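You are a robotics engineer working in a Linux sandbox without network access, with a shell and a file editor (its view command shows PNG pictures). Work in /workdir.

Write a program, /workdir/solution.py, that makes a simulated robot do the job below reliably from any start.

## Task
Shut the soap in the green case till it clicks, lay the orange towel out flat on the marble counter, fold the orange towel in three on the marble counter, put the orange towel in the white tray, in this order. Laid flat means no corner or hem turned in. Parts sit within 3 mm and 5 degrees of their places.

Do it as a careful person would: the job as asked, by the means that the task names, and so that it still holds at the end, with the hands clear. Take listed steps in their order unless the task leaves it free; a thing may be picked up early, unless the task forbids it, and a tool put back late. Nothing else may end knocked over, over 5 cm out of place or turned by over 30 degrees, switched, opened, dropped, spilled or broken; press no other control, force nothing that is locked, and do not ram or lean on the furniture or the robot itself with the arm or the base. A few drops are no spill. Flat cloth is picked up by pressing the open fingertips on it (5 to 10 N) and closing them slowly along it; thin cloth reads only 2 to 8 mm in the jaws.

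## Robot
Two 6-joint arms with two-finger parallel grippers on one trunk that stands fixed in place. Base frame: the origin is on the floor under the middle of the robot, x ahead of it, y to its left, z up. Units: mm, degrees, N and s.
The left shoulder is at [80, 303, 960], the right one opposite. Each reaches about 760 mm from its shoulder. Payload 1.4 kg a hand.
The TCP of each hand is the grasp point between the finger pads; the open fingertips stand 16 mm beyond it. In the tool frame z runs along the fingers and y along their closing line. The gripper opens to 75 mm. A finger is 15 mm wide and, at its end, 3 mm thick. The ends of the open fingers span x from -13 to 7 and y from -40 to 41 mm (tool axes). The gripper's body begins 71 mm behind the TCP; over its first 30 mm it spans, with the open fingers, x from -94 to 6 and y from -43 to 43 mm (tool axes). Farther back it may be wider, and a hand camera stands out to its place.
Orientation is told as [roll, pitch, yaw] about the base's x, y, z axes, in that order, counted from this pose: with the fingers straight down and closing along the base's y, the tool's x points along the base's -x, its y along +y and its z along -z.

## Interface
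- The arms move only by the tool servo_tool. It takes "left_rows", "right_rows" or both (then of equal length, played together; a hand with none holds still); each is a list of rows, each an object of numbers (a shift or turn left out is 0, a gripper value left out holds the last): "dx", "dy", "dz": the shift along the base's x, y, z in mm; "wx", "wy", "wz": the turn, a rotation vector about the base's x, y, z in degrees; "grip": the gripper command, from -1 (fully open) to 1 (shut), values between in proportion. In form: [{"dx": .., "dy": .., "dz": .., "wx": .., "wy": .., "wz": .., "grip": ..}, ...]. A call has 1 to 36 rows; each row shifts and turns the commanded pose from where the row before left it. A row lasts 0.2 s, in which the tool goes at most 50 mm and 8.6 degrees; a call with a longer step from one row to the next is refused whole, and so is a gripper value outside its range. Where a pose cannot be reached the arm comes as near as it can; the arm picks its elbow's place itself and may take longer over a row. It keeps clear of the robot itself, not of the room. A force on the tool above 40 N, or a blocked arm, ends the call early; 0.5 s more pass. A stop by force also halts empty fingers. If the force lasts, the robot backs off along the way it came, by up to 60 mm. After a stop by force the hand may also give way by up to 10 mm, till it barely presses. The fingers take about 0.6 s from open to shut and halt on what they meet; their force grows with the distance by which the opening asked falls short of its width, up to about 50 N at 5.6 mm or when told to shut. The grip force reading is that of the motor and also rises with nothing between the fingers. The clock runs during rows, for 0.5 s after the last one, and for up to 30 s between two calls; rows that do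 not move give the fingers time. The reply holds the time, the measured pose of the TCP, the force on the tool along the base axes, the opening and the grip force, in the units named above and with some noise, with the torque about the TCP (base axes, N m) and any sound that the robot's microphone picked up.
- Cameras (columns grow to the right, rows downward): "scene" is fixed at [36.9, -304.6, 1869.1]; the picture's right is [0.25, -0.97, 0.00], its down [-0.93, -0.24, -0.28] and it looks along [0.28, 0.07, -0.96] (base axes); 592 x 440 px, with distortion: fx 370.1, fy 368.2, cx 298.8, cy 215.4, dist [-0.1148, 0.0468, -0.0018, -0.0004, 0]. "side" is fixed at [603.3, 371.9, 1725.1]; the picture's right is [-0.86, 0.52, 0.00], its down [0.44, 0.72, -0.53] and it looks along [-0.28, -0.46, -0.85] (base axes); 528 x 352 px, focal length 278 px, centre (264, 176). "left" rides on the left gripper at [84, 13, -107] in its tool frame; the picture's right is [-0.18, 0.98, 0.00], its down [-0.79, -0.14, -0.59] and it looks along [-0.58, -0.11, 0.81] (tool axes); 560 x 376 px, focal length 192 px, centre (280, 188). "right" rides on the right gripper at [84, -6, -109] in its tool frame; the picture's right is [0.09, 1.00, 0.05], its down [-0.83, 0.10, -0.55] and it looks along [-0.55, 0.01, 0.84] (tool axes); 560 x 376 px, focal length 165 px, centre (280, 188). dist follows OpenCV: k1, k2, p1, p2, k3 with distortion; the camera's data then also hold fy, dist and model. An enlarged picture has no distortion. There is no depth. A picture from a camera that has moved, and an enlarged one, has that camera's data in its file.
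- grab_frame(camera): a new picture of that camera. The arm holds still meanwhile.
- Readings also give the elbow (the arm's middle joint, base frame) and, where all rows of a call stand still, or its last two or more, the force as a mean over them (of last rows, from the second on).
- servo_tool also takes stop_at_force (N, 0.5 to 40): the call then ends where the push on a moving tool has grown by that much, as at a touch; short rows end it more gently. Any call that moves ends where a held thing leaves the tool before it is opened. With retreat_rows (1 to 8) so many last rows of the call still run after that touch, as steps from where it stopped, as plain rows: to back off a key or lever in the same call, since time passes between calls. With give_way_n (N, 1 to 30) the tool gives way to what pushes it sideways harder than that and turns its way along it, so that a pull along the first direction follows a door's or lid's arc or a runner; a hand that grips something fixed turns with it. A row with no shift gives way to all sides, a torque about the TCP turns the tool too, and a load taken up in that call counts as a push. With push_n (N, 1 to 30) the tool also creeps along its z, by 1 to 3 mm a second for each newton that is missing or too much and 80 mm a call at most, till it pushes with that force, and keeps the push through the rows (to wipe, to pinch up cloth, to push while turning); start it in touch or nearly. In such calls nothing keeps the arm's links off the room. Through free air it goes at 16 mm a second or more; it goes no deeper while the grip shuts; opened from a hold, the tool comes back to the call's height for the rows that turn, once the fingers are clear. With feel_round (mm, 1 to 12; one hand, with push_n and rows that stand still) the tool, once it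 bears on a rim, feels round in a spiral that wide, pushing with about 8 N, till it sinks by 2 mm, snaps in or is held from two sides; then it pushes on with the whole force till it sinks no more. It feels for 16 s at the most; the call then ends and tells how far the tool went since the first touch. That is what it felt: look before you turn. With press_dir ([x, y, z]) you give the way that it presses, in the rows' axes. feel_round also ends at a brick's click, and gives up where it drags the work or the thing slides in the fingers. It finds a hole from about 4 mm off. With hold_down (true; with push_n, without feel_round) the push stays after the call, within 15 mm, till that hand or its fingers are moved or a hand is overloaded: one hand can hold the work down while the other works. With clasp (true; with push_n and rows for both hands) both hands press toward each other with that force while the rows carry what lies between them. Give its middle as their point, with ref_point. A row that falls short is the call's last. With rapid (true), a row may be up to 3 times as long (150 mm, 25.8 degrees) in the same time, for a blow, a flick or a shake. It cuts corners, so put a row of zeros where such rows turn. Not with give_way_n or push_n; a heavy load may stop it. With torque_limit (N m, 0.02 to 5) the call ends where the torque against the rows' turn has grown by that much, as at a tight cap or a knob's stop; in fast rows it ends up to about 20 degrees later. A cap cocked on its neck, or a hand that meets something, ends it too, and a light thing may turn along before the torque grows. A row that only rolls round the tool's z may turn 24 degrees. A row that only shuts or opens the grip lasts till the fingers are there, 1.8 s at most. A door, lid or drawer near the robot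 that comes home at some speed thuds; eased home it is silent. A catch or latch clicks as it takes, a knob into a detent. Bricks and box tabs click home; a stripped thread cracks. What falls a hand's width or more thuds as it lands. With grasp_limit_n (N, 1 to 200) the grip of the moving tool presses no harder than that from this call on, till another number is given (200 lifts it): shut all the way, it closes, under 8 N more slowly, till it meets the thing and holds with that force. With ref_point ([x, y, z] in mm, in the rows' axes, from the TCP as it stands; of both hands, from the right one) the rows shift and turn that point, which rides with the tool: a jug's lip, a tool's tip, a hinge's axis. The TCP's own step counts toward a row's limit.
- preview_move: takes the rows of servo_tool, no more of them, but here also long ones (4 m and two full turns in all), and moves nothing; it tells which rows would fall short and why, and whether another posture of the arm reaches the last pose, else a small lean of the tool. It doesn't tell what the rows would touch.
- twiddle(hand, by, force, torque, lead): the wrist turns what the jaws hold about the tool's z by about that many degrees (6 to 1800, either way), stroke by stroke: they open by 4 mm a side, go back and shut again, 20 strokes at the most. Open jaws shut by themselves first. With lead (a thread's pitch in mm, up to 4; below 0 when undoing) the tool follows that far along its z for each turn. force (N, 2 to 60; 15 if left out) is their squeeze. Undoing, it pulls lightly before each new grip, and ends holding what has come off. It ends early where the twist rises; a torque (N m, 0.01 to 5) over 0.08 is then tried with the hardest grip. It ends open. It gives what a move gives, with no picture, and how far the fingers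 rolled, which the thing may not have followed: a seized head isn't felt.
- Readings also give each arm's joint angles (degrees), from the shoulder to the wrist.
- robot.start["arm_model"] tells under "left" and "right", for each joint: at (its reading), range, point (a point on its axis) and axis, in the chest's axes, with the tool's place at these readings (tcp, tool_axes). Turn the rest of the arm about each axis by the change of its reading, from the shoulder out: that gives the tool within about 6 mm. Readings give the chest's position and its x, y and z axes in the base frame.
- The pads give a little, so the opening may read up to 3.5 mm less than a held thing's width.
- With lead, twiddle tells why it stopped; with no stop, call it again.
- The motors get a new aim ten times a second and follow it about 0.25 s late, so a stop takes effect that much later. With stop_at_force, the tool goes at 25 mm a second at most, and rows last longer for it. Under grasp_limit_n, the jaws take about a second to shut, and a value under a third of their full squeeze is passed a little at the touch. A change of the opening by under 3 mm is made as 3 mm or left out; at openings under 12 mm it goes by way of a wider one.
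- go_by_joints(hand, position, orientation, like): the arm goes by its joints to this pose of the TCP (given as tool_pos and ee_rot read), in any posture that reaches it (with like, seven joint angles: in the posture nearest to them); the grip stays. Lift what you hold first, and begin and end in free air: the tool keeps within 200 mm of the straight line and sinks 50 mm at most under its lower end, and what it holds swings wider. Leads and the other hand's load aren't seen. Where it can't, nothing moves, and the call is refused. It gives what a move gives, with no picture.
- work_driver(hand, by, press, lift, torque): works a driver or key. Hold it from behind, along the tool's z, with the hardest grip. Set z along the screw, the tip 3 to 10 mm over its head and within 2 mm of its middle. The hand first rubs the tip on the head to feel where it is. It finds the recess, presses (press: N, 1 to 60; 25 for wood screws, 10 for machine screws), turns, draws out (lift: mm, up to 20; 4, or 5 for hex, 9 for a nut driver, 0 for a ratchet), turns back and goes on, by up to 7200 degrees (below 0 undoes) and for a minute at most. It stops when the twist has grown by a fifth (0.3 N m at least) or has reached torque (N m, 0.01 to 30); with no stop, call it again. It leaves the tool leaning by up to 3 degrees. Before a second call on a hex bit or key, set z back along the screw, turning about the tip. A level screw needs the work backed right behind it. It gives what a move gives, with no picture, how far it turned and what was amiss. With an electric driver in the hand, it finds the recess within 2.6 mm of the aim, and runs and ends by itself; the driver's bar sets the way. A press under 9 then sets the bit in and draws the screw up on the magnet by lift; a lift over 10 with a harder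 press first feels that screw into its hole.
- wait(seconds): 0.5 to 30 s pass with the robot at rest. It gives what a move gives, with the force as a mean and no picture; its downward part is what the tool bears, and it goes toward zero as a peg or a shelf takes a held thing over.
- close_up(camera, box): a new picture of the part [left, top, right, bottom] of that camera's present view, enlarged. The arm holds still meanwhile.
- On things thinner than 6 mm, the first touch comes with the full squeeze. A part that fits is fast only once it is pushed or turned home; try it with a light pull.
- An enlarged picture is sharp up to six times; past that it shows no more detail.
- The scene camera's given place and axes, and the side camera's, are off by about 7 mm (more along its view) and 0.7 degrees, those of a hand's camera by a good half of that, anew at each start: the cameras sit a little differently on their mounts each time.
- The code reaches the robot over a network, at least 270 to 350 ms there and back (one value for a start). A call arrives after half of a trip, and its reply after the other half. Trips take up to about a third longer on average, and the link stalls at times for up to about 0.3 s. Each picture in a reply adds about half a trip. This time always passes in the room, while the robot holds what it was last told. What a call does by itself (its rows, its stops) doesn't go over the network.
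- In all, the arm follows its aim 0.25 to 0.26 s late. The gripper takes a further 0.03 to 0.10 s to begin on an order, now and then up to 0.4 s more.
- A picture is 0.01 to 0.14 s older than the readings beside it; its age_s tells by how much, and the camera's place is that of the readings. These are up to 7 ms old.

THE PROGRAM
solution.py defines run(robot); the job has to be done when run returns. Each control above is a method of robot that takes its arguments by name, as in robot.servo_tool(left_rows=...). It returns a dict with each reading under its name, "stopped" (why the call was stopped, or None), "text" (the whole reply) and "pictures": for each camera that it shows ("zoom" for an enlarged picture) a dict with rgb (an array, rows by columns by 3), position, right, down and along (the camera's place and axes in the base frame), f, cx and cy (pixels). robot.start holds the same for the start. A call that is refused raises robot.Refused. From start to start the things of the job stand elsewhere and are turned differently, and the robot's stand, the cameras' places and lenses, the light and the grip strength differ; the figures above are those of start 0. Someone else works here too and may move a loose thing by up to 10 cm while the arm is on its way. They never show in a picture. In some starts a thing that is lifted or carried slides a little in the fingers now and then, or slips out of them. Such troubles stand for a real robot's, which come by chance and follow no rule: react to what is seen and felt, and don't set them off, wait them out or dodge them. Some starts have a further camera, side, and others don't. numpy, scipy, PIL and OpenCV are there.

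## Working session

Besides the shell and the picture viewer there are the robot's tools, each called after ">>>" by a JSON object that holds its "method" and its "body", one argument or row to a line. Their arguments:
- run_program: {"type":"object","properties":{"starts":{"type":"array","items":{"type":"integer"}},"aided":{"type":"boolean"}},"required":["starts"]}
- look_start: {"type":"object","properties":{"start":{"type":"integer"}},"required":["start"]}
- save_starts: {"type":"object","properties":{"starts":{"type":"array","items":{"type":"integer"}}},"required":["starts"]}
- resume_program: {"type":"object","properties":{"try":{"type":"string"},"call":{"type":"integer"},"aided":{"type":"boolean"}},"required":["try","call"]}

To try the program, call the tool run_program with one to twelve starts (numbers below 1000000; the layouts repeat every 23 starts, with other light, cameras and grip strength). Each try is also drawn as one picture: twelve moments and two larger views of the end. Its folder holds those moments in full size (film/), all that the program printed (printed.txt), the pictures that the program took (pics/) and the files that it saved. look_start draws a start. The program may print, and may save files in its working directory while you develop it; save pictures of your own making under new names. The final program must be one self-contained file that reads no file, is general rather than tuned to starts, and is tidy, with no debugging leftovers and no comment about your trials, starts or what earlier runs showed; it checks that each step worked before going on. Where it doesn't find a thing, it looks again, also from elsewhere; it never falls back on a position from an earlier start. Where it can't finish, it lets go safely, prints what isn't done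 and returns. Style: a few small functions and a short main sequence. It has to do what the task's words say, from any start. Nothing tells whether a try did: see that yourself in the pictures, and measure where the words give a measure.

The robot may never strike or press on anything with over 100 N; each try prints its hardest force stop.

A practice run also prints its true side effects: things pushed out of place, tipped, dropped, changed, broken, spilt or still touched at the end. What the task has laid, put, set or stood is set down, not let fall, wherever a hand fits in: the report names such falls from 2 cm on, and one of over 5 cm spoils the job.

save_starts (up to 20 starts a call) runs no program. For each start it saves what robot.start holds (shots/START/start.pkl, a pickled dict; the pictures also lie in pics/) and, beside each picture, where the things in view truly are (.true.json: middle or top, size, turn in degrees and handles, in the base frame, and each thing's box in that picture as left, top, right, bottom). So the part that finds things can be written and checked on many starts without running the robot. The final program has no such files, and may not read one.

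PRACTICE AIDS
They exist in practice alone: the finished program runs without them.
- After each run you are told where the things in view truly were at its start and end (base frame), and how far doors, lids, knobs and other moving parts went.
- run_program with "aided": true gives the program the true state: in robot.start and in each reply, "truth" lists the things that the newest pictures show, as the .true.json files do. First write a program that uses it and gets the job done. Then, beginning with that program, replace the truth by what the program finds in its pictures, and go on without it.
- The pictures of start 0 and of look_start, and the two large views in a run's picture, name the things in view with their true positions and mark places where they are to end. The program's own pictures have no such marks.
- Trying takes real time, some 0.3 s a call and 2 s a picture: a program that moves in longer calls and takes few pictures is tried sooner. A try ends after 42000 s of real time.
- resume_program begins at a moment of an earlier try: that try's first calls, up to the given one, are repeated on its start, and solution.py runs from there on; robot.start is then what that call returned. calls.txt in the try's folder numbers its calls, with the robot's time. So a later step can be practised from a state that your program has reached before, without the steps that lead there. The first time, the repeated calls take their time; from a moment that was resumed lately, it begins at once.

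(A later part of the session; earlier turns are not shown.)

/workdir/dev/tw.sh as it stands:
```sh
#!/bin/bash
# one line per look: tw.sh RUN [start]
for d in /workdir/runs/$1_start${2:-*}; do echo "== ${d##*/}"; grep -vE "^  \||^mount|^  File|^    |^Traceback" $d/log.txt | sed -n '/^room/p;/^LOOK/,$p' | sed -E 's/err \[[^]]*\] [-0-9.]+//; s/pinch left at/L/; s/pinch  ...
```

View /workdir/v/a.png

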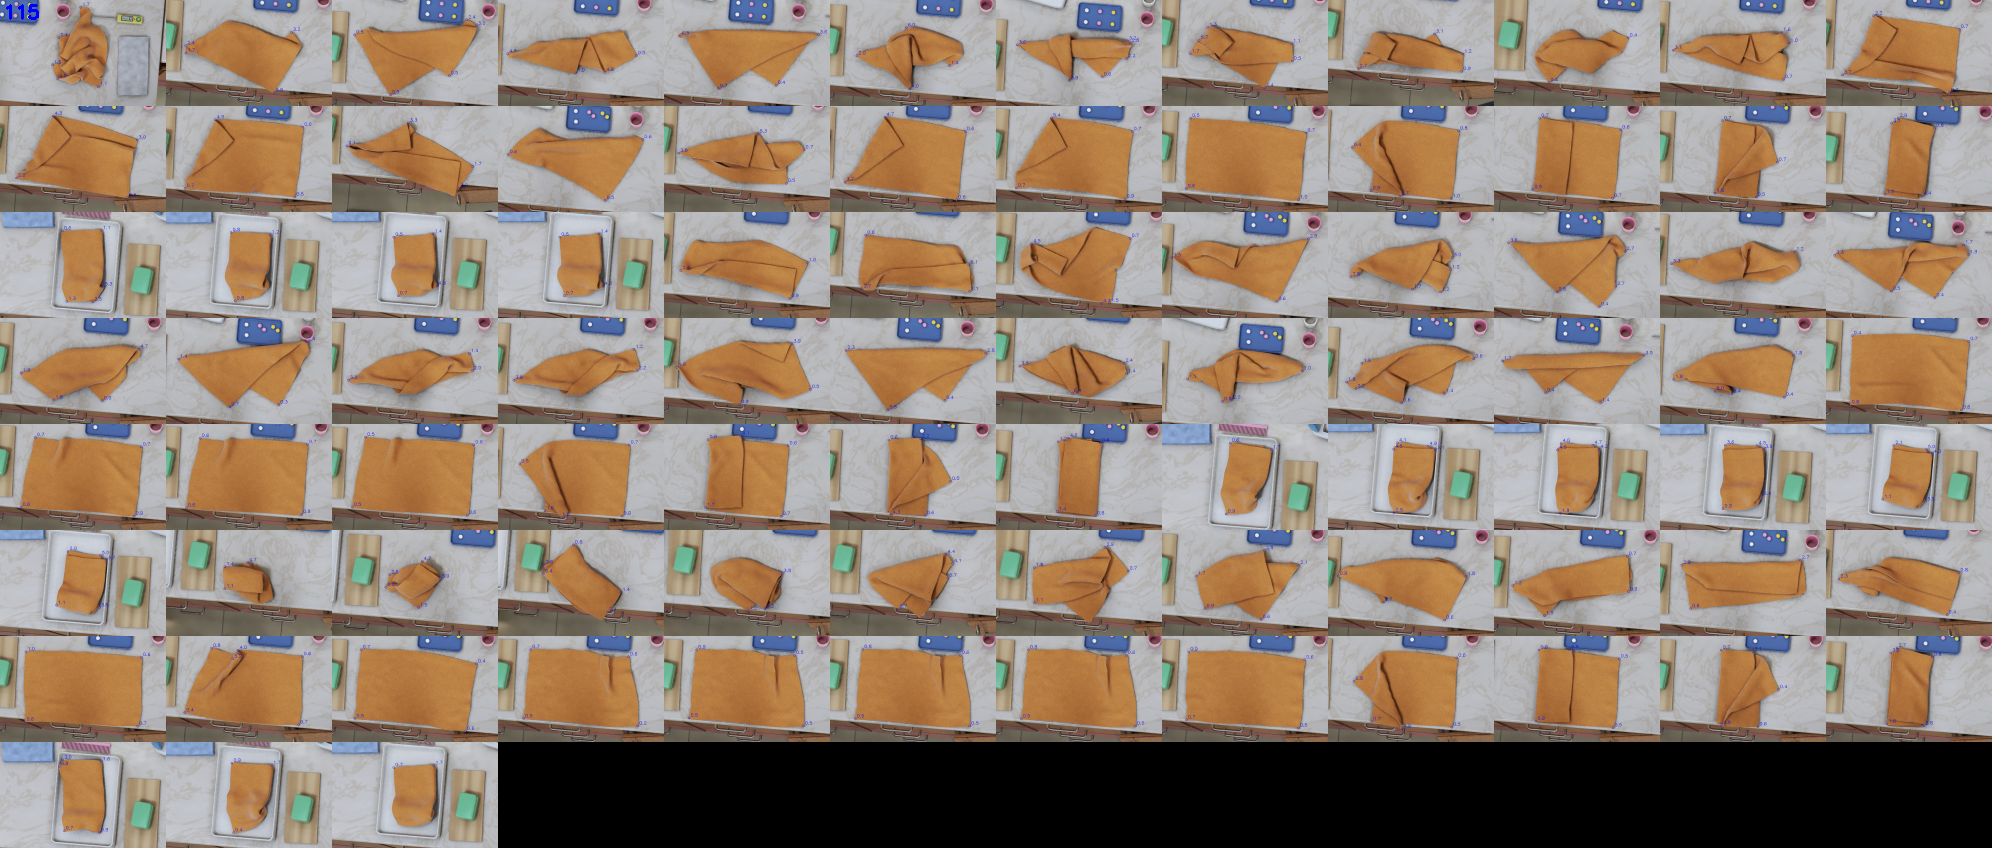

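```bash
cd /workdir; grep -B3 -E "stopped: (stop|forc)" runs/059_start115/log.txt | grep -v "held thing" | grep -vE "^$" | cut -c1-250 | grep -B3 -i "forc"; grep -h "^room" runs/059*/log.txt; python - <<'E'
import cv2,numpy as np
d='/workdir/runs/059_start'
import re
L=[('115',n) for n in (60,61,91,92,120,121)]
for s,k in (('116',1),('117',2),('120',1),('121',2),('123',1),('124',1)): L+=[(s,int(n)) for n in re.findall(r'LOOK d(\d+)',open(d+s+'/log.txt').read())[-k:]]
ims=[]
for s,n in L: i=cv2.imread(f'{d}{s}/d{n:02d}.png')[50:390,170:430];cv2.putText(i,s,(3,18),0,.6,(255,0,0),2);ims.append(i)
cv2.imwrite('v/a.png',np.vstack([np.hstack(ims[:7]),np.hstack(ims[7:])]))
E
for s in 116 117 120 121 123 124; do N=99 CO=1 dev/tw.sh 059 $s | grep -v "^$" | tail -3 | grep -A1 tray| cut -c1-200 | sed -E 's/tray \[[^]]*\] [-0-9.]+ [0-9.]+ *$//'; done
```

```text
--
LOOK d83 2891s 0.99 238x388 g6 r0.08 0.96 [[222, -128, 3], [236, -523, 3], [0, -517, 4], [-13, -141, 2]]
  smooth 25.0
  pinch right at [ 198. -171.] yaw 15 lean 5 err [ 0.4 -0.6  3.5] 7.0 c0 49 stopped: stopped in row 2 (right hand): the force on the tool passed its limit at 44 []
--
--
LOOK d108 3878s 1.02 241x392 g5 r0.04 0.97 [[238, -514, 5], [224, -123, 3], [-14, -140, 3], [3, -524, 3]]
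  smooth 25.0
  pinch right at [ 199. -167.] yaw 15 lean 5 err [-0.8  0.1  3.2] 7.6 c1 50 stopped: stopped in row 2 (right hand): the force on the tool passed its limit at 44 []
--
LOOK d110 4001s 1.00 242x384 g6 r0.04 0.97 [[225, -533, 5], [241, -141, 3], [4, -138, 6], [-6, -516, 3]]
  smooth 21.0
  pinch right at [ 202. -474.] yaw -22 lean 5 err [ 2.7 -2.3  4.5] 5.2 c0 65 stopped: stopped in row 3 (right hand): the force on the tool passed its limit at 40 []
room -92.0 -322.0 232.0 robot [-337.2  -36.6 -765. ]
room 171.0 -59.0 232.0 robot [-453.4   45.9 -765. ]
room 59.0 -171.0 245.0 robot [-265.6   30.8 -765. ]
room 52.0 -178.0 258.0 robot [-332.1  -19.2 -765. ]
room 161.0 -69.0 240.0 robot [-217.8   26.4 -765. ]
room 150.0 -80.0 232.0 robot [-325.8   61.1 -765. ]
room 29.0 -201.0 258.0 robot [-263.7   52.4 -765. ]
room 27.0 -203.0 232.0 robot [-227.3  -14.9 -765. ]
d82 1464s 0.38 254x137 g13 r0.19 0.37 [[17 20 27] [32 -106 17] [267 -48 10] [261 8 26]] tray [196.1 410.2 25 ] 5 0.044 L [58 -51] y-84 l30 c1 61 w 9.7 
d83 1509s 0.36 243x138 g6 r0.43 0.34 [[67 471 10] [99 355 14] [316 394 19] [302 472 37]] 
d33 615s 0.37 249x137 g10 r0.18 0.36 [[267 -200 36] [262 -128 38] [20 -102 37] [64 -69 11]] tray [178.7 348.1 25 ] 3.25 0.037 L [64 -166] y-89 l20 c2 77 w 8.1 
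d34 661s 0.34 241x129 g18 r0.22 0.33 [[319 343 33] [290 404 38] [54 386 46] [92 436 15]] ns L [116 353] y86 l0 c2 70 w 13.6 
d35 695s 0.34 241x130 g15 r0.30 0.33 [[308 334 39] [278 412 40] [43 378 32] [87 437 15]] 
d37 832s 0.38 259x136 g8 r0.14 0.36 [[12 -215 19] [5 -99 40] [247 -105 36] [246 -187 27]] tray [181 308.3 25 ] -4 0.037 L [73 -176] y-90 l20 c0 72 w 12.2 
d38 878s 0.34 230x136 g8 r0.11 0.32 [[92 272 24] [64 383 20] [281 394 39] [297 295 26]] 
d71 1850s 0.37 251x138 g7 r0.13 0.37 [[289 -39 8] [271 42 20] [26 27 19] [51 -81 1]] tray [174.6 436.6 25 ] 4.25 0.038 L [82 -30] y-81 l0 c3 60 w 11 
d72 1890s 0.35 236x134 g18 r0.24 0.33 [[306 381 7] [299 480 26] [67 502 0] [105 417 0]] ns L [121 440] y87 l0 c3 28 w 16 
d73 1922s 0.34 235x133 g15 r0.22 0.33 [[303 386 8] [285 490 28] [54 488 1] [91 405 -1]] 
d33 575s 0.36 254x133 g6 r0.09 0.35 [[246 -140 16] [249 -45 20] [3 -39 22] [12 -144 9]] tray [166.7 393.7 25 ] 8.25 0.045 L [51 -84] y-86 l15 c2 65 w 9.9 
d34 621s 0.38 256x139 g7 r0.14 0.36 [[310 336 16] [292 445 26] [57 438 25] [65 331 13]] 
d32 736s 0.39 256x140 g8 r0.17 0.36 [[22 -218 4] [20 -107 23] [261 -125 25] [264 -207 5]] tray [181.1 280.6 25 ] 5.75 0.048 L [69 -174] y-86 l25 c0 65 w 11.5 
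d33 780s 0.39 255x144 g7 r0.16 0.38 [[61 226 8] [48 336 25] [290 341 29] [303 267 9]] 
```

View /workdir/v/a.png

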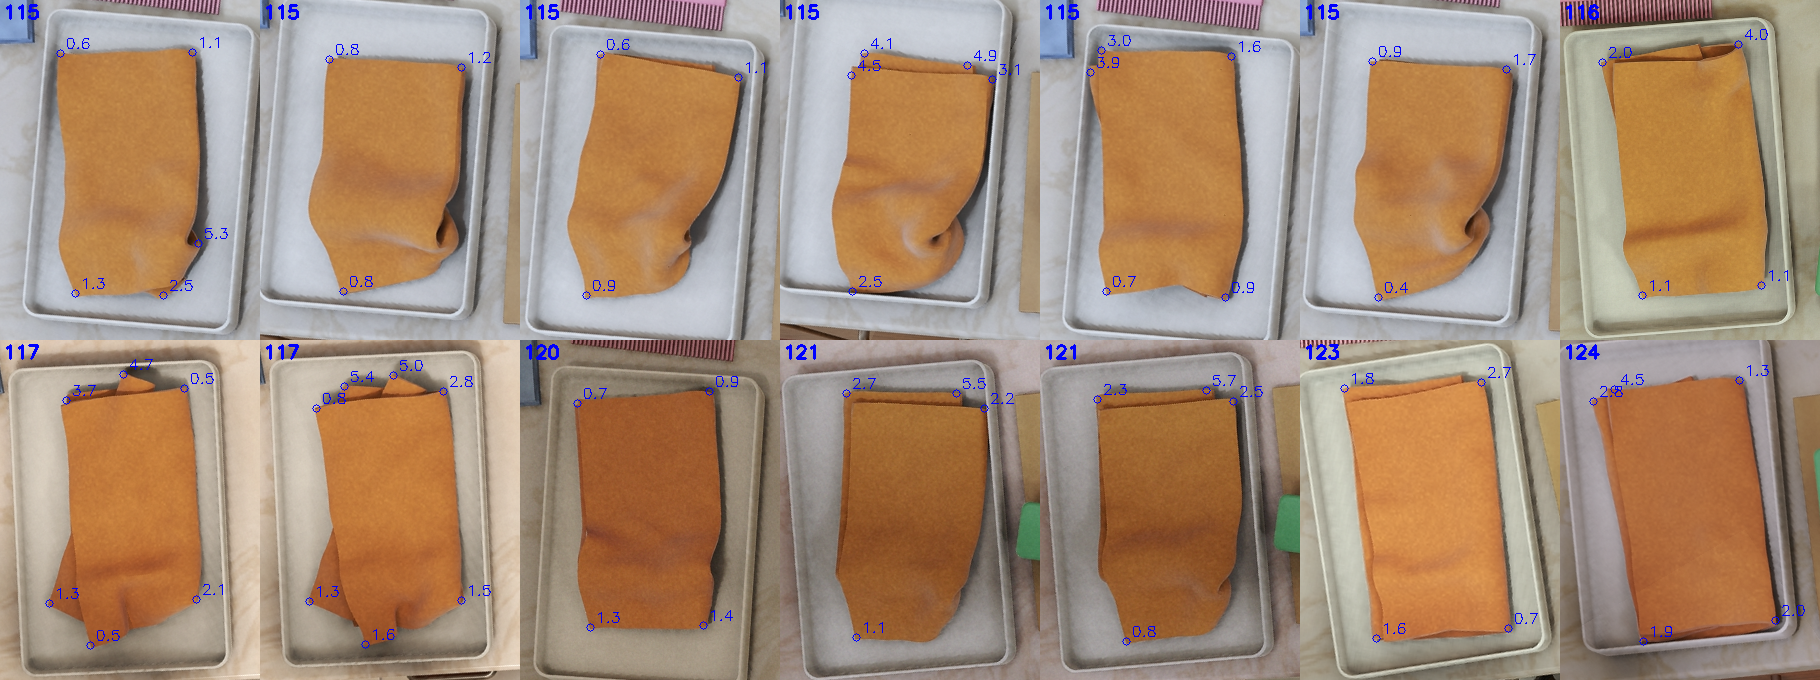

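```bash
cd /workdir; cat > dev/t64.py <<'E'
import re,glob,sys,collections,numpy as np
def steps(pat):
  for f in sorted(glob.glob('/workdir/runs/%s/log.txt'%pat)):
    B=open(f).read().split('LOOK ')[1:];out=[]
    for b in B:
        m=re.match(r'd(\d+) (\d+)s ([\d.]+) (\d+)x(\d+) g(-?\d+) r([\d.]+)',b);P=re.findall(r'pinch (\w+) at.*?c(\d) (\d+)(?: w ([\d.]+))?',b)
        cs=[int(p[1]) for p in P];pair=[x for x in re.findall(r'pair \[ *(\d+)\. +(\d+)',b) if int(x[1])<20]
        k='S' if 'smooth' in b else 'T' if 'tray' in b else ('H' if pair else 'E') if len(P)==2 else 'D' if P else '.'
        if len(P)==2: k+={0:'=',2:'x'}.get((cs[0]-cs[1])%4,'l' if set(cs) in({0,1},{2,3}) else 's')
        out.append([k,float(m[3]),int(m[1]),P,int(m[6])])
    fold=False
    for o in out:
        if o[0]=='D' and o[1]>.96: fold=True
        if o[0]=='T': fold=False
        if fold and o[0]=='D': o[0]='F'
        elif o[0][0] in 'HE': fold=False
    yield f.split('/')[-2],out
if __name__=='__main__':
  for r,o in steps(sys.argv[1]): print(r[9:],' '.join('%d%s'%(100*x[1],x[0]) for x in o if x[0] not in 'FT.'))
E
python dev/t64.py '05[2349]*'
```

```text
27 32D 39D 44El 84S 84S 84S 86S 85Hl 85S 86S 86S 86S 85D 69Ex
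5 34D 40D 40Hl 45D 48Ex 64Hl 93S 95S 95S 101S
13 34D 50Hx 62Hl 98S 103S
27 32D 34D 38D 47Hl 75Hl 78D 20D 28D 49D 54Ex 56D 46Hx 45D 60Hl
3 33D 35D 46Ex 49D 45Hl 90S 91S 91S 91S 92Hl 95Hl
7 33D 36Ex 57D 51Ex 36Hx 73Hl 93Hl 100S
10 24D 55D 35D 56D 43Ex 61D
14 35D 40Ex 64Hx 63D 40Hl 73S 85Hl 95Hl 98S
15 37D 44Ex 68D 39Ex 55Hl 81Hl
18 35D 42Hl 51Hl 60Hl 67Hl 70D 36Ex 61Hl 79S 89Hl
3 33D 28D 51Ex 56D 55Hl 80D 64Ex 57D 54Hx 66Hl 66D 47Ex 57D 48Hl 86S 89S 94Hl
45 32D 35Ex 66Hl 97S 102S
115 34D 55Ex 60D 40Ex 61D 38El 34D 41Hl 34D 36D 43Hl 72Hl 79Hl 88Hl 52El 62D 48Hl 84Hl 85Hl 30D 56Hl 60D 66Ex 57D 39Ex 56D 40Ex 51D 51Ex 64D 40Ex 41D 69Ex 63D 38El 36D 50Ex 46D 50Hl 99S 98S 100S 28D 18D 19D 35D 33D 38D 50D 52D 57D 48Hx 59D 48Hl 102S 91Hl 100S 95S 95S 95S 95Hl
116 33D 24D 34D 37D 47Hx 63Hl 98Hl 87Hl 85Hl 87S 88S 87D 37El 73Hl 94S 99S
117 36D 40Ex 60Hl 88S 94S 101S 102S
120 35D 43D 43Ex 67Hl 68D 52Hx 46D 64Hx 72Hx 104S
121 35D 48Ex 55Hl 86S 61Hl 78Hl 89Hl 90Hl 98S 46Hl 60D 51Hl 55D 41Hl 48Hl 59Hl 59D 46El 38D 37Hl 45Hl 45D 37Hl 56Hl
123 35D 51Hl 99S 103S
124 33D 38Ex 50D 42Ex 62Hl 93Hl 99S 102S
126 35D 36D 59Hl 79Hl 91Hl 86Hl 88Hl 87Hl 87Hl 90Hl 89Hl 91Hl 88Hl 87Hl 86Hl 87Hl 87Hl 86Hl 86Hl 89Hl 88Hl 91Hl 87Hl 86Hl
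```

```bash
cd /workdir && wc -l src/* && cat src/head.txt src/a_arm.py
```

```text
      0 src/__pycache__
    212 src/a_arm.py
    212 src/b_see.py
    220 src/c_counter.py
    351 src/d_towel.py
    135 src/e_fold.py
    437 src/f_soap.py
     49 src/g_main.py
      6 src/head.txt
   1622 totalwc: src/__pycache__: Is a directory
```

```bash
cd /workdir && cat src/b_see.py src/c_counter.py
```

```text
from a_arm import *


# ---------------------------------------------------------------- pictures

def project(camera, points):
    """Pixel coordinates of points in the base frame."""
    local = (np.asarray(points, float) - camera["position"]) @ camera_axes(camera)
    x, y = (local[..., i] / np.maximum(local[..., 2], 1.0) for i in (0, 1))
    if "dist" in camera:
        k1, k2, p1, p2, k3 = camera["dist"]
        r = np.minimum(x * x + y * y, 2.0)
        gain = 1 + k1 * r + k2 * r**2 + k3 * r**3
        x, y = x * gain + 2 * p1 * x * y + p2 * (r + 2 * x * x), y * gain + p1 * (r + 2 * y * y) + 2 * p2 * x * y
    return np.stack([camera["f"] * x + camera["cx"], camera.get("fy", camera["f"]) * y + camera["cy"]], -1) - 0.5


def camera_axes(camera):
    return np.column_stack([camera["right"], camera["down"], camera["along"]])


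def sample(image, pixels):
    pixels = np.asarray(pixels, np.float32)
    return cv2.remap(image, pixels[..., 0], pixels[..., 1], cv2.INTER_LINEAR, borderMode=cv2.BORDER_REPLICATE)


def in_picture(camera, pixels, margin=0):
    return np.all((pixels >= margin) & (pixels <= np.array(camera["rgb"].shape[1::-1]) - 1 - margin), -1)


class TopView:
    """Pictures laid onto a level plane round a point; columns run along x, rows along y."""

    def __init__(self, middle, half, step):
        self.origin, self.step = np.asarray(middle, float) - np.r_[np.broadcast_to(half, 2), 0], step
        columns, rows = (2 * np.broadcast_to(half, 2) / step).astype(int)
        self.points = self.place(np.stack(np.meshgrid(np.arange(columns), np.arange(rows)), -1))
        self.rgb = np.zeros((rows, columns, 3), np.float32)
        self.seen = np.zeros((rows, columns), bool)

    def add(self, camera):
        pixels = project(camera, self.points)
        new = in_picture(camera, pixels, 1) & ~self.seen
        self.rgb[new] = sample(camera["rgb"], pixels)[new]
        self.seen, self.eye = self.seen | new, camera["position"]
        return self

    def place(self, pixels):
        pixels = np.asarray(pixels, float)
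        return self.origin + self.step * np.concatenate([pixels, 0 * pixels[..., :1]], -1)

    def lowered(self, place, level):
        """Where a point at this level lies that shows at this place in the view."""
        ray = np.r_[place[:2], self.origin[2]] - self.eye
        return self.eye + ray * (level - self.eye[2]) / ray[2]

    def pixel(self, points):
        return (np.asarray(points)[..., :2] - self.origin[:2]) / self.step


def survey(robot, middle, half, step=1.0):
    """A sharp top view, pieced together from close-ups of the scene camera."""
    view, scene = TopView(middle, half, step), robot.start["pictures"]["scene"]
    size = np.array(scene["rgb"].shape[1::-1], float)
    tile = 0.9 * size * min(1.0, step * scene["f"] / np.linalg.norm(scene["position"] - middle))
    pixels = project(scene, view.points[::8, ::8]).reshape(-1, 2)
    pixels = pixels[in_picture(scene, pixels)]
    if len(pixels) == 0:
        return view
    low, high = np.maximum(pixels.min(0) - 4, 0), np.minimum(pixels.max(0) + 4, size)
    tile = (high - low) / np.ceil((high - low) / tile - 0.15).clip(1)
    for cell in np.unique((pixels - low) // tile, axis=0):
        box = np.r_[np.maximum(low + cell * tile - 3, 0), np.minimum(low + (cell + 1) * tile + 3, size)]
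        view.add(robot.close_up(camera="scene", box=box.tolist())["pictures"]["zoom"])
    return view


def blur(image, sigma):
    return cv2.GaussianBlur(np.asarray(image, np.float32), (0, 0), sigma)


def grown(mask, radius):
    """The mask grown by so many pixels; shrunk if the radius is negative."""
    if radius < 0:
        return ~grown(~mask, -radius)
    return cv2.distanceTransform((~mask).astype(np.uint8), cv2.DIST_L2, 5) <= radius


def blobs(mask, least=1):
    """The connected parts of a mask with at least so many pixels, largest first."""
    _, labels, stats, _ = cv2.connectedComponentsWithStats(mask.astype(np.uint8))
    return [labels == i for i in 1 + np.argsort(-stats[1:, 4]) if stats[i, 4] >= least]


def outline(mask):
    contours, _ = cv2.findContours(mask.astype(np.uint8), cv2.RETR_EXTERNAL, cv2.CHAIN_APPROX_NONE)
    return max(contours, key=len)[:, 0].astype(np.float32)


def shades(rgb, where=None):
    """Brightness, redness (against green) and yellowness (green against blue), as logs relative to the marble."""
    logs = np.log(blur(rgb, 0.7) + 6)
    values = np.stack([logs.max(-1), logs[..., 0] - logs[..., 1], logs[..., 1] - logs[..., 2]], -1)
    pale = values.reshape(-1, 3)[::7] if where is None else values[where][::7]
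    pale = pale[(np.abs(pale[:, 1] - 0.05) < 0.3) & (pale[:, 1] + pale[:, 2] < 0.5)]
    if len(pale) > 20:
        values -= np.median(pale[pale[:, 0] > np.percentile(pale[:, 0], 95) - 0.45], 0)
    return np.moveaxis(values, -1, 0)


def veins(view):
    """The marble's pattern in a top view, and where bare marble shows."""
    bright, red, yellow = shades(view.rgb, view.seen)
    bare = grown(view.seen & (bright > -0.6) & (np.abs(red) < 0.13) & (np.abs(yellow) < 0.2), -3)
    weight, tint = bare.astype(np.float32), red + yellow - 0.5 * bright
    fine, coarse = (blur(tint * weight, s) / (blur(weight, s) + 1e-3) for s in (1.2, 5.0))
    return np.clip(fine - coarse, -0.05, 0.05) * weight, bare


def moved_camera(camera, position, axes):
    return dict(camera, position=position, right=axes[:, 0], down=axes[:, 1], along=axes[:, 2])


def match_veins(camera, chart, middle, search):
    """Pairs of places on the chart and pixels of the camera that show the same veins."""
    view, half = TopView(middle, 220, chart.step).add(camera), 18
    pattern, bare = veins(view)
    cover = cv2.blur(bare.astype(np.float32), (2 * half, 2 * half))
    padded, places, pixels = np.pad(chart.pattern, search + half), [], []
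    for row in range(half, len(pattern) - half, half):
        for column in range(half, len(pattern) - half, half):
            place = view.place([column, row])
            x, y = np.round(chart.pixel(place)).astype(int)
            if cover[row, column] < 0.65 or not (0 <= y < chart.seen.shape[0] and 0 <= x < chart.seen.shape[1]):
                continue
            scores = cv2.matchTemplate(padded[y:y + 2 * (search + half), x:x + 2 * (search + half)],
                                       pattern[row - half:row + half, column - half:column + half],
                                       cv2.TM_CCORR_NORMED)
            _, best, _, (u, v) = cv2.minMaxLoc(scores[1:-1, 1:-1])
            if best > 0.45:
                fine = [(c - a) / max(4 * b - 2 * a - 2 * c, 1e-3) for a, b, c in (scores[v + 1, u:u + 3], scores[v:v + 3, u + 1])]
                places.append(chart.place(np.array([x + u, y + v]) + 1 - search + np.clip(fine, -1, 1)))
                pixels.append(project(camera, place))
    return np.array(places), np.array(pixels)


def locate_camera(camera, chart):
    """The hand camera with its place and axes as the marble's veins tell them, or None."""
    lens = np.array([[camera["f"], 0, camera["cx"] - 0.5], [0, camera["f"], camera["cy"] - 0.5], [0, 0, 1]])
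    middle = np.r_[(camera["position"] + 100 * camera["along"])[:2], chart.origin[2]]
    for search, tolerance in ((55, 5.0), (6, 2.0)):
        places, pixels = match_veins(camera, chart, middle, search)
        if len(places) < 10:
            return None
        _, good = cv2.findHomography(places[:, :2], pixels, cv2.RANSAC, tolerance, maxIters=5000)
        if good is None or good.sum() < 10:
            return None
        axes = camera_axes(camera)
        turn, shift = cv2.solvePnPRefineLM(places[good[:, 0] > 0] - middle, pixels[good[:, 0] > 0], lens, None,
                                           cv2.Rodrigues(axes.T)[0], axes.T @ (middle - camera["position"])[:, None])
        axes = cv2.Rodrigues(turn)[0].T
        camera = moved_camera(camera, middle - axes @ shift[:, 0], axes)
        camera["matches"] = int(good.sum())
    return camera


def fingertips(camera, guesses):
    """Pixels of the two fingertips: the ends of the dark grey wedges that rise from the picture's foot."""
    bright, red, yellow = shades(camera["rgb"])
    across = unit(guesses[1] - guesses[0])
    outward, found = np.array([across[1], -across[0]]), []
    for guess in guesses:
        near = np.linalg.norm(np.indices(bright.shape)[::-1] - guess[:, None, None], axis=0) < 0.11 * camera["f"]
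        dark, pale = np.percentile(bright[near], [2, 65])
        wedges = blobs(near & (np.exp(bright) < 0.6 * np.exp(dark) + 0.4 * np.exp(pale)), 100)
        if pale - dark < 0.3 or not wedges:
            return None
        points = np.argwhere(wedges[0])[:, ::-1]
        height = points @ outward
        found.append(points[height > np.sort(height)[-5] - 0.006 * camera["f"]].mean(0))
    return np.array(found)


OPEN_TIPS = np.array([[4.0, -38.3, 0.0], [4.0, 38.3, 0.0]])


def mount_error(camera, place, axes):
    """How far the hand camera sits from its stated place, in tool axes, told by the open fingertips."""
    tips = place + OPEN_TIPS @ axes.T
    found = fingertips(camera, project(camera, tips))
    if found is None:
        return None
    fit = optimize.least_squares(lambda e: (project(camera, tips - axes @ e) - found).ravel(), np.zeros(3))
    return fit.x if np.linalg.norm(fit.x) < 30 and np.abs(fit.fun).max() < 5 else None


def find_oblong(view, fill, size, yaws):
    """Score, middle and heading of the oblong of this size that has the sharpest rim and the most fill."""
    bright, red, yellow = shades(view.rgb, view.seen)
    reach, (long, short), options = int(0.6 * max(fill.shape)), (np.array(size[:2]) / 2 / view.step).astype(int), []
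    grid = view.step * np.moveaxis(np.mgrid[-reach:reach, -reach:reach, :1][..., 0], 0, -1)
    for yaw in yaws:
        places = view.points.mean((0, 1)) + grid @ rot(-UP * yaw)
        pixels, rims = view.pixel(places), []
        tones = sample(np.dstack([bright, red + yellow]), pixels)
        for axis, half, length in ((0, long, short), (1, short, long)):
            steps = ndimage.uniform_filter1d(np.gradient(tones, axis=axis).clip(-0.03, 0.03), int(1.6 * length), 1 - axis)
            rims += [np.roll(blur(np.abs(steps).sum(-1), 1), shift, axis) for shift in (half, -half)]
        inside = cv2.blur(sample(np.float32(fill), pixels), (int(1.75 * short), int(1.85 * long)))
        scores = np.mean(np.sqrt(rims), 0)**2 * inside
        options.append((scores.max(), places.reshape(-1, 3)[scores.argmax()], yaw))
    return max(options, key=lambda option: option[0])
from b_see import *


# ---------------------------------------------------------------- the counter

LENGTH, WIDTH = 390.0, 240.0                 # of the towel
HAND_BOX = np.array([[-94, -50, -260], [110, 50, -87]])         # round a hand's body and camera, in tool axes
LEVEL = 765.0                                # of the counter as the scene camera is taken to see it; hands calibrate to this
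CRUISE = 945.0                               # with the fingertips at this level a hand passes over everything


def orange_cloth(view, where):
    """Mask of the large orange thing near the middle of a top view, or None."""
    bright, red, yellow = shades(view.rgb, where)
    warm, remote = red + yellow, 300 + np.linalg.norm(view.points - view.points.mean((0, 1)), axis=-1)
    vivid = where & (red > 0.1) & (yellow > 0.1) & (warm + red > 0.77)
    cores = blobs(grown(vivid, -4 / view.step), 5000 / view.step**2)
    if not cores:
        return None
    core = max(cores, key=lambda blob: np.sum((warm[blob] / remote[blob])**2))
    warm, red = warm / np.median(warm[core]), red / np.median(red[core])
    rich = ((warm > 0.45) & (red > 0.5) | (warm > 0.8) & (red > 0.3)) & (yellow > 0.03) & grown(core, 25 / view.step)
    rich &= where | view.seen & (bright > np.median(bright[core]) - 0.3)
    return ndimage.binary_fill_holes(blobs(grown(grown(rich, -1.5), 1.5))[0])


def front_edge(view):
    """A point on the counter's front edge, and the heading that leads from it onto the counter."""
    bright, red, yellow = shades(view.rgb, view.seen)
    marble = view.seen & (bright > -0.35) & (np.abs(red) < 0.08) & (np.abs(yellow) < 0.14)
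    tone = (bright - np.abs(red) - np.abs(yellow)).astype(np.float32)
    middle, best = view.points.mean((0, 1)), []
    depth, length = np.meshgrid(np.arange(-400, 200, view.step), np.arange(-700, 700, 8.0))
    for angle in np.arange(-15, 15, 0.25):
        pixels = view.pixel(middle + depth[..., None] * toward(angle) + length[..., None] * toward(angle + 90))
        tones, bare = sample(tone, pixels), sample(marble.astype(np.float32), pixels)
        inside = ndimage.uniform_filter1d(bare, 4, axis=1)[:, 7:]
        scores = (np.clip(np.abs(tones[:, 4:-3] - tones[:, :-7]) - 0.03, 0, 0.15) * inside).mean(0)
        best.append((scores.max(), angle, depth[0, scores.argmax() + 3]))
    _, angle, depth = max(best)
    return middle + depth * toward(angle), angle


class Counter:
    """The marble top, with places on it told as depth from its front edge, side along that edge, and height."""

    def __init__(self, robot, hands):
        self.robot, self.hands = robot, hands
        park(hands)
        self.origin, self.yaw = front_edge(self.overview())
        self.axes = rot(UP * self.yaw)
        self.find_room()
        hands[0].post = hands[1].post = self.find_post()
        self.chart = survey(robot, self.at(170, self.end - 320), (250, 440))
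        depth, side, _ = np.moveaxis(self.local(self.chart.points), -1, 0)
        self.chart.pattern = veins(self.chart)[0] * (depth > 20) * (side > self.end - 580)

    def at(self, depth, side, height=0.0):
        return self.origin + self.axes @ [depth, side, height]

    def local(self, points):
        return (points - self.origin) @ self.axes

    def behind_edge(self, view):
        return view.seen & (self.local(view.points)[..., 0] > 0)

    def overview(self):
        return TopView([500, 0, LEVEL], (420, 1000), 3).add(self.robot.grab_frame(camera="scene")["pictures"]["scene"])

    def views(self, middle, half, step=1.0):
        """Top views of a place, for as long as more are wanted: by the scene camera, wider, and by a hand's."""
        yield survey(self.robot, middle, half, step)
        yield survey(self.robot, middle, np.add(half, 100), step)
        hand = nearest(self.hands, middle)
        wrist = np.interp(np.linalg.norm(middle - hand.root), [450, 850], [85, 58])
        hand.play(hand.swing_to([heading(middle - hand.root), -10, 90, wrist, 0, 0]))
        view = TopView(middle, np.add(half, 100), step).add(hand.picture())
        park(self.hands)
        yield view

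    def look(self):
        """Takes the hands away and returns a fresh top view of the towel, with its mask and its points."""
        park(self.hands)
        rough = self.overview()
        towel = orange_cloth(rough, self.behind_edge(rough))
        for view in self.views(self.at(150, -300) if towel is None else rough.points[towel].mean(0), (220, 300)):
            view.towel = orange_cloth(view, self.behind_edge(view))
            if view.towel is not None:
                self.view, view.cloth = view, view.points[view.towel]
                return view
        raise Failed("the towel is not in sight")

    def find_room(self):
        """Notes the things round the towel, and the left end, the middle and the far side of the room they leave."""
        close, view = self.look(), self.overview()
        places, (bright, red, yellow) = self.local(view.points), shades(view.rgb, self.behind_edge(view))
        taken = (np.abs(red + yellow) > 0.17) | (np.abs(red) > 0.15) | (bright < -0.7)
        taken &= view.seen & (places[..., 0] > 20) & ~grown(sample(np.uint8(close.towel), close.pixel(view.points)) > 0, 4)
        taken = grown(grown(taken, -3), 3)
        self.things, self.case, self.rim = places[taken], places[taken & (red < -0.15)], np.zeros((0, 3))
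        heap, sides = self.local(close.cloth)[:, 1], self.things[self.things[:, 0] < 170, 1]
        self.end = sides[sides > heap.max() + 50].min(initial=heap.min() + 650)
        self.middle = np.clip(self.local(np.zeros(3))[1], self.end - 340, self.end - 230)
        behind = self.things[np.abs(self.things[:, 1] - self.middle) < LENGTH / 2 + 10, 0]
        self.far = np.clip(behind.min(initial=300) - 3, WIDTH - 8, WIDTH + 18)

    def find_post(self):
        """Points along the blue lever that stands upright behind the soap's board, if there is one."""
        view = survey(self.robot, self.at(350, self.end + 20, 55), 130, 2)
        _, red, yellow = shades(view.rgb, view.seen)
        for lever in blobs((red + yellow < -0.27) & (red < -0.06) & (yellow < -0.06), 80)[:1]:
            distances = np.linalg.norm((view.points[lever] - view.eye + 200 * self.axes[:, 0])[:, :2], axis=1)
            foot = view.points[lever][distances < distances.min() + 35].mean(0)
            return np.linspace(foot, foot + self.axes @ [0, -30, 190], 12)
        return np.zeros((0, 3))


class Hand(Arm):
    """An arm that checks by its camera where its fingertips truly are."""

    def __init__(self, robot, side):
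        super().__init__(robot, side)
        self.mount, self.post = np.zeros(3), np.zeros((0, 3))

    def clearance(self, tip, axes):
        """How much more than a safe distance the hand's body keeps from the post."""
        points = (self.post - tip) @ axes
        return np.linalg.norm(points - np.clip(points, *HAND_BOX), axis=1).min(initial=np.inf) - 26

    def slack(self, tip, axes):
        return min(super().slack(tip, axes), self.clearance(tip, axes))

    def yaw(self):
        return heading(self.goal[1][:, 1]) - 90

    def picture(self, points=None, margin=20):
        """A picture from the hand's camera, enlarged round these points in the tool frame if any are given."""
        if points is None:
            camera = self.robot.grab_frame(camera=self.side)["pictures"][self.side]
        else:
            whole, (tip, axes) = self.robot.start["pictures"][self.side], self.reading(self.robot.start)
            pixels = project(whole, self.root + tip + points @ axes.T)
            box = np.clip([pixels.min(0) - margin, pixels.max(0) + margin], 0, whole["rgb"].shape[1::-1])
            camera = self.robot.close_up(camera=self.side, box=box.ravel().tolist())["pictures"]["zoom"]
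        (read, read_axes), (tip, axes) = self.reading(), self.pose()
        seat = (camera["position"] - self.root - read) @ read_axes + self.mount
        return moved_camera(camera, tip + axes @ seat, axes @ read_axes.T @ camera_axes(camera))

    def find_fingertips(self):
        error = mount_error(self.picture(OPEN_TIPS, 32), *self.pose())
        if error is not None:
            self.mount = self.mount + error
        return error is not None

    def sight(self, chart):
        """Corrects the hand's pose by the marble's veins; tells whether they were recognised."""
        camera, (tip, axes) = self.picture(), self.pose()
        found = locate_camera(camera, chart)
        if found is None or found["matches"] < 30:
            DBG("sight", found and found["matches"])
            return False
        turn = rotvec(camera_axes(found) @ camera_axes(camera).T)
        shift = found["position"] + rot(turn) @ (tip - camera["position"]) - tip
        DBG("sight", self.side, found["matches"], shift, turn)
        if np.linalg.norm(turn) > (2.5 if self.error.any() else 12):
            return False
        self.correct(tip + shift, rot(turn) @ axes, 0.6 + (50 / found["matches"])**3)
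        return True

    def calibrate(self, counter, spot):
        """Finds out, over a bare spot of the marble, where the fingertips truly are: by sight, then by touch."""
        axes = self.leaning(spot, tool_axes(heading(spot - self.root), 5))
        self.play([grip_row(75)] + self.travel(spot + 70 * UP, axes))
        if not (self.find_fingertips() and self.sight(counter.chart)):
            return False
        self.play([grip_row(10)] + self.line(spot + 15 * UP, speed=100) + self.line(spot - 10 * UP, speed=30))
        height = self.pose()[0][2] - spot[2] - 3 * abs(axes[2, 0])
        DBG("say", "mount", self.mount, "touch", height.round(1), axes[2, 0].round(2))
        self.move(spot + 70 * UP, speed=100)
        self.mount += np.clip(height, -8, 8) * axes[2]
        self.error[8] -= np.clip(height, -8, 8)
        self.goal = self.forward(self.aim)
        return True

    def leaning(self, tip, axes):
        """These axes, leaned outward as far as the reach to tip and the post demand."""
        for lean in np.arange(0, 85, 1.5):
            leaned = rot(toward(heading(tip - self.root) - 90) * lean) @ axes
            _, _, elbow, wrist, _, _ = self.joints(tip, leaned)
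            reached = elbow > LOW[2] + np.interp(tip[2], [850, 1200], [5, 25]) and wrist < HIGH[3] - 2
            if reached and (lean > 30 or self.clearance(tip, leaned) > 0):
                break
        return leaned

    def rise(self, level=CRUISE):
        """Rows that take the fingertips straight up to this level, if they are well below it."""
        above = np.r_[self.goal[0][:2], level]
        return self.line(above, self.leaning(above, self.goal[1])) if self.goal[0][2] < level - 30 else []

    def travel(self, tip, axes):
        """Rows that take the fingertips up, over, and down to tip."""
        above = np.r_[tip[:2], CRUISE]
        return self.rise() + self.swing_to(self.joints(above, self.leaning(above, axes))) + self.line(tip, axes)


def nearest(hands, *places):
    return min(hands, key=lambda hand: max(np.linalg.norm(place - hand.root) for place in places))


def park(hands):
    """Swings the arms up and out to the sides, clear of the counter and of the scene camera's view."""
    rows = [hand.rise() + hand.swing_to([75 * np.sign(hand.root[1]), 0, 95, 80, 0, 0]) for hand in hands]
    if max(map(len, rows)) > 1:
        together(hands, rows)
    for hand in hands:
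        DBG("sight", "park", hand.side, hand.aim + hand.bias - hand.posture(), hand.bias)
        if np.abs(hand.aim + hand.bias - hand.posture()).max() > 2.5:
            hand.resync()
```

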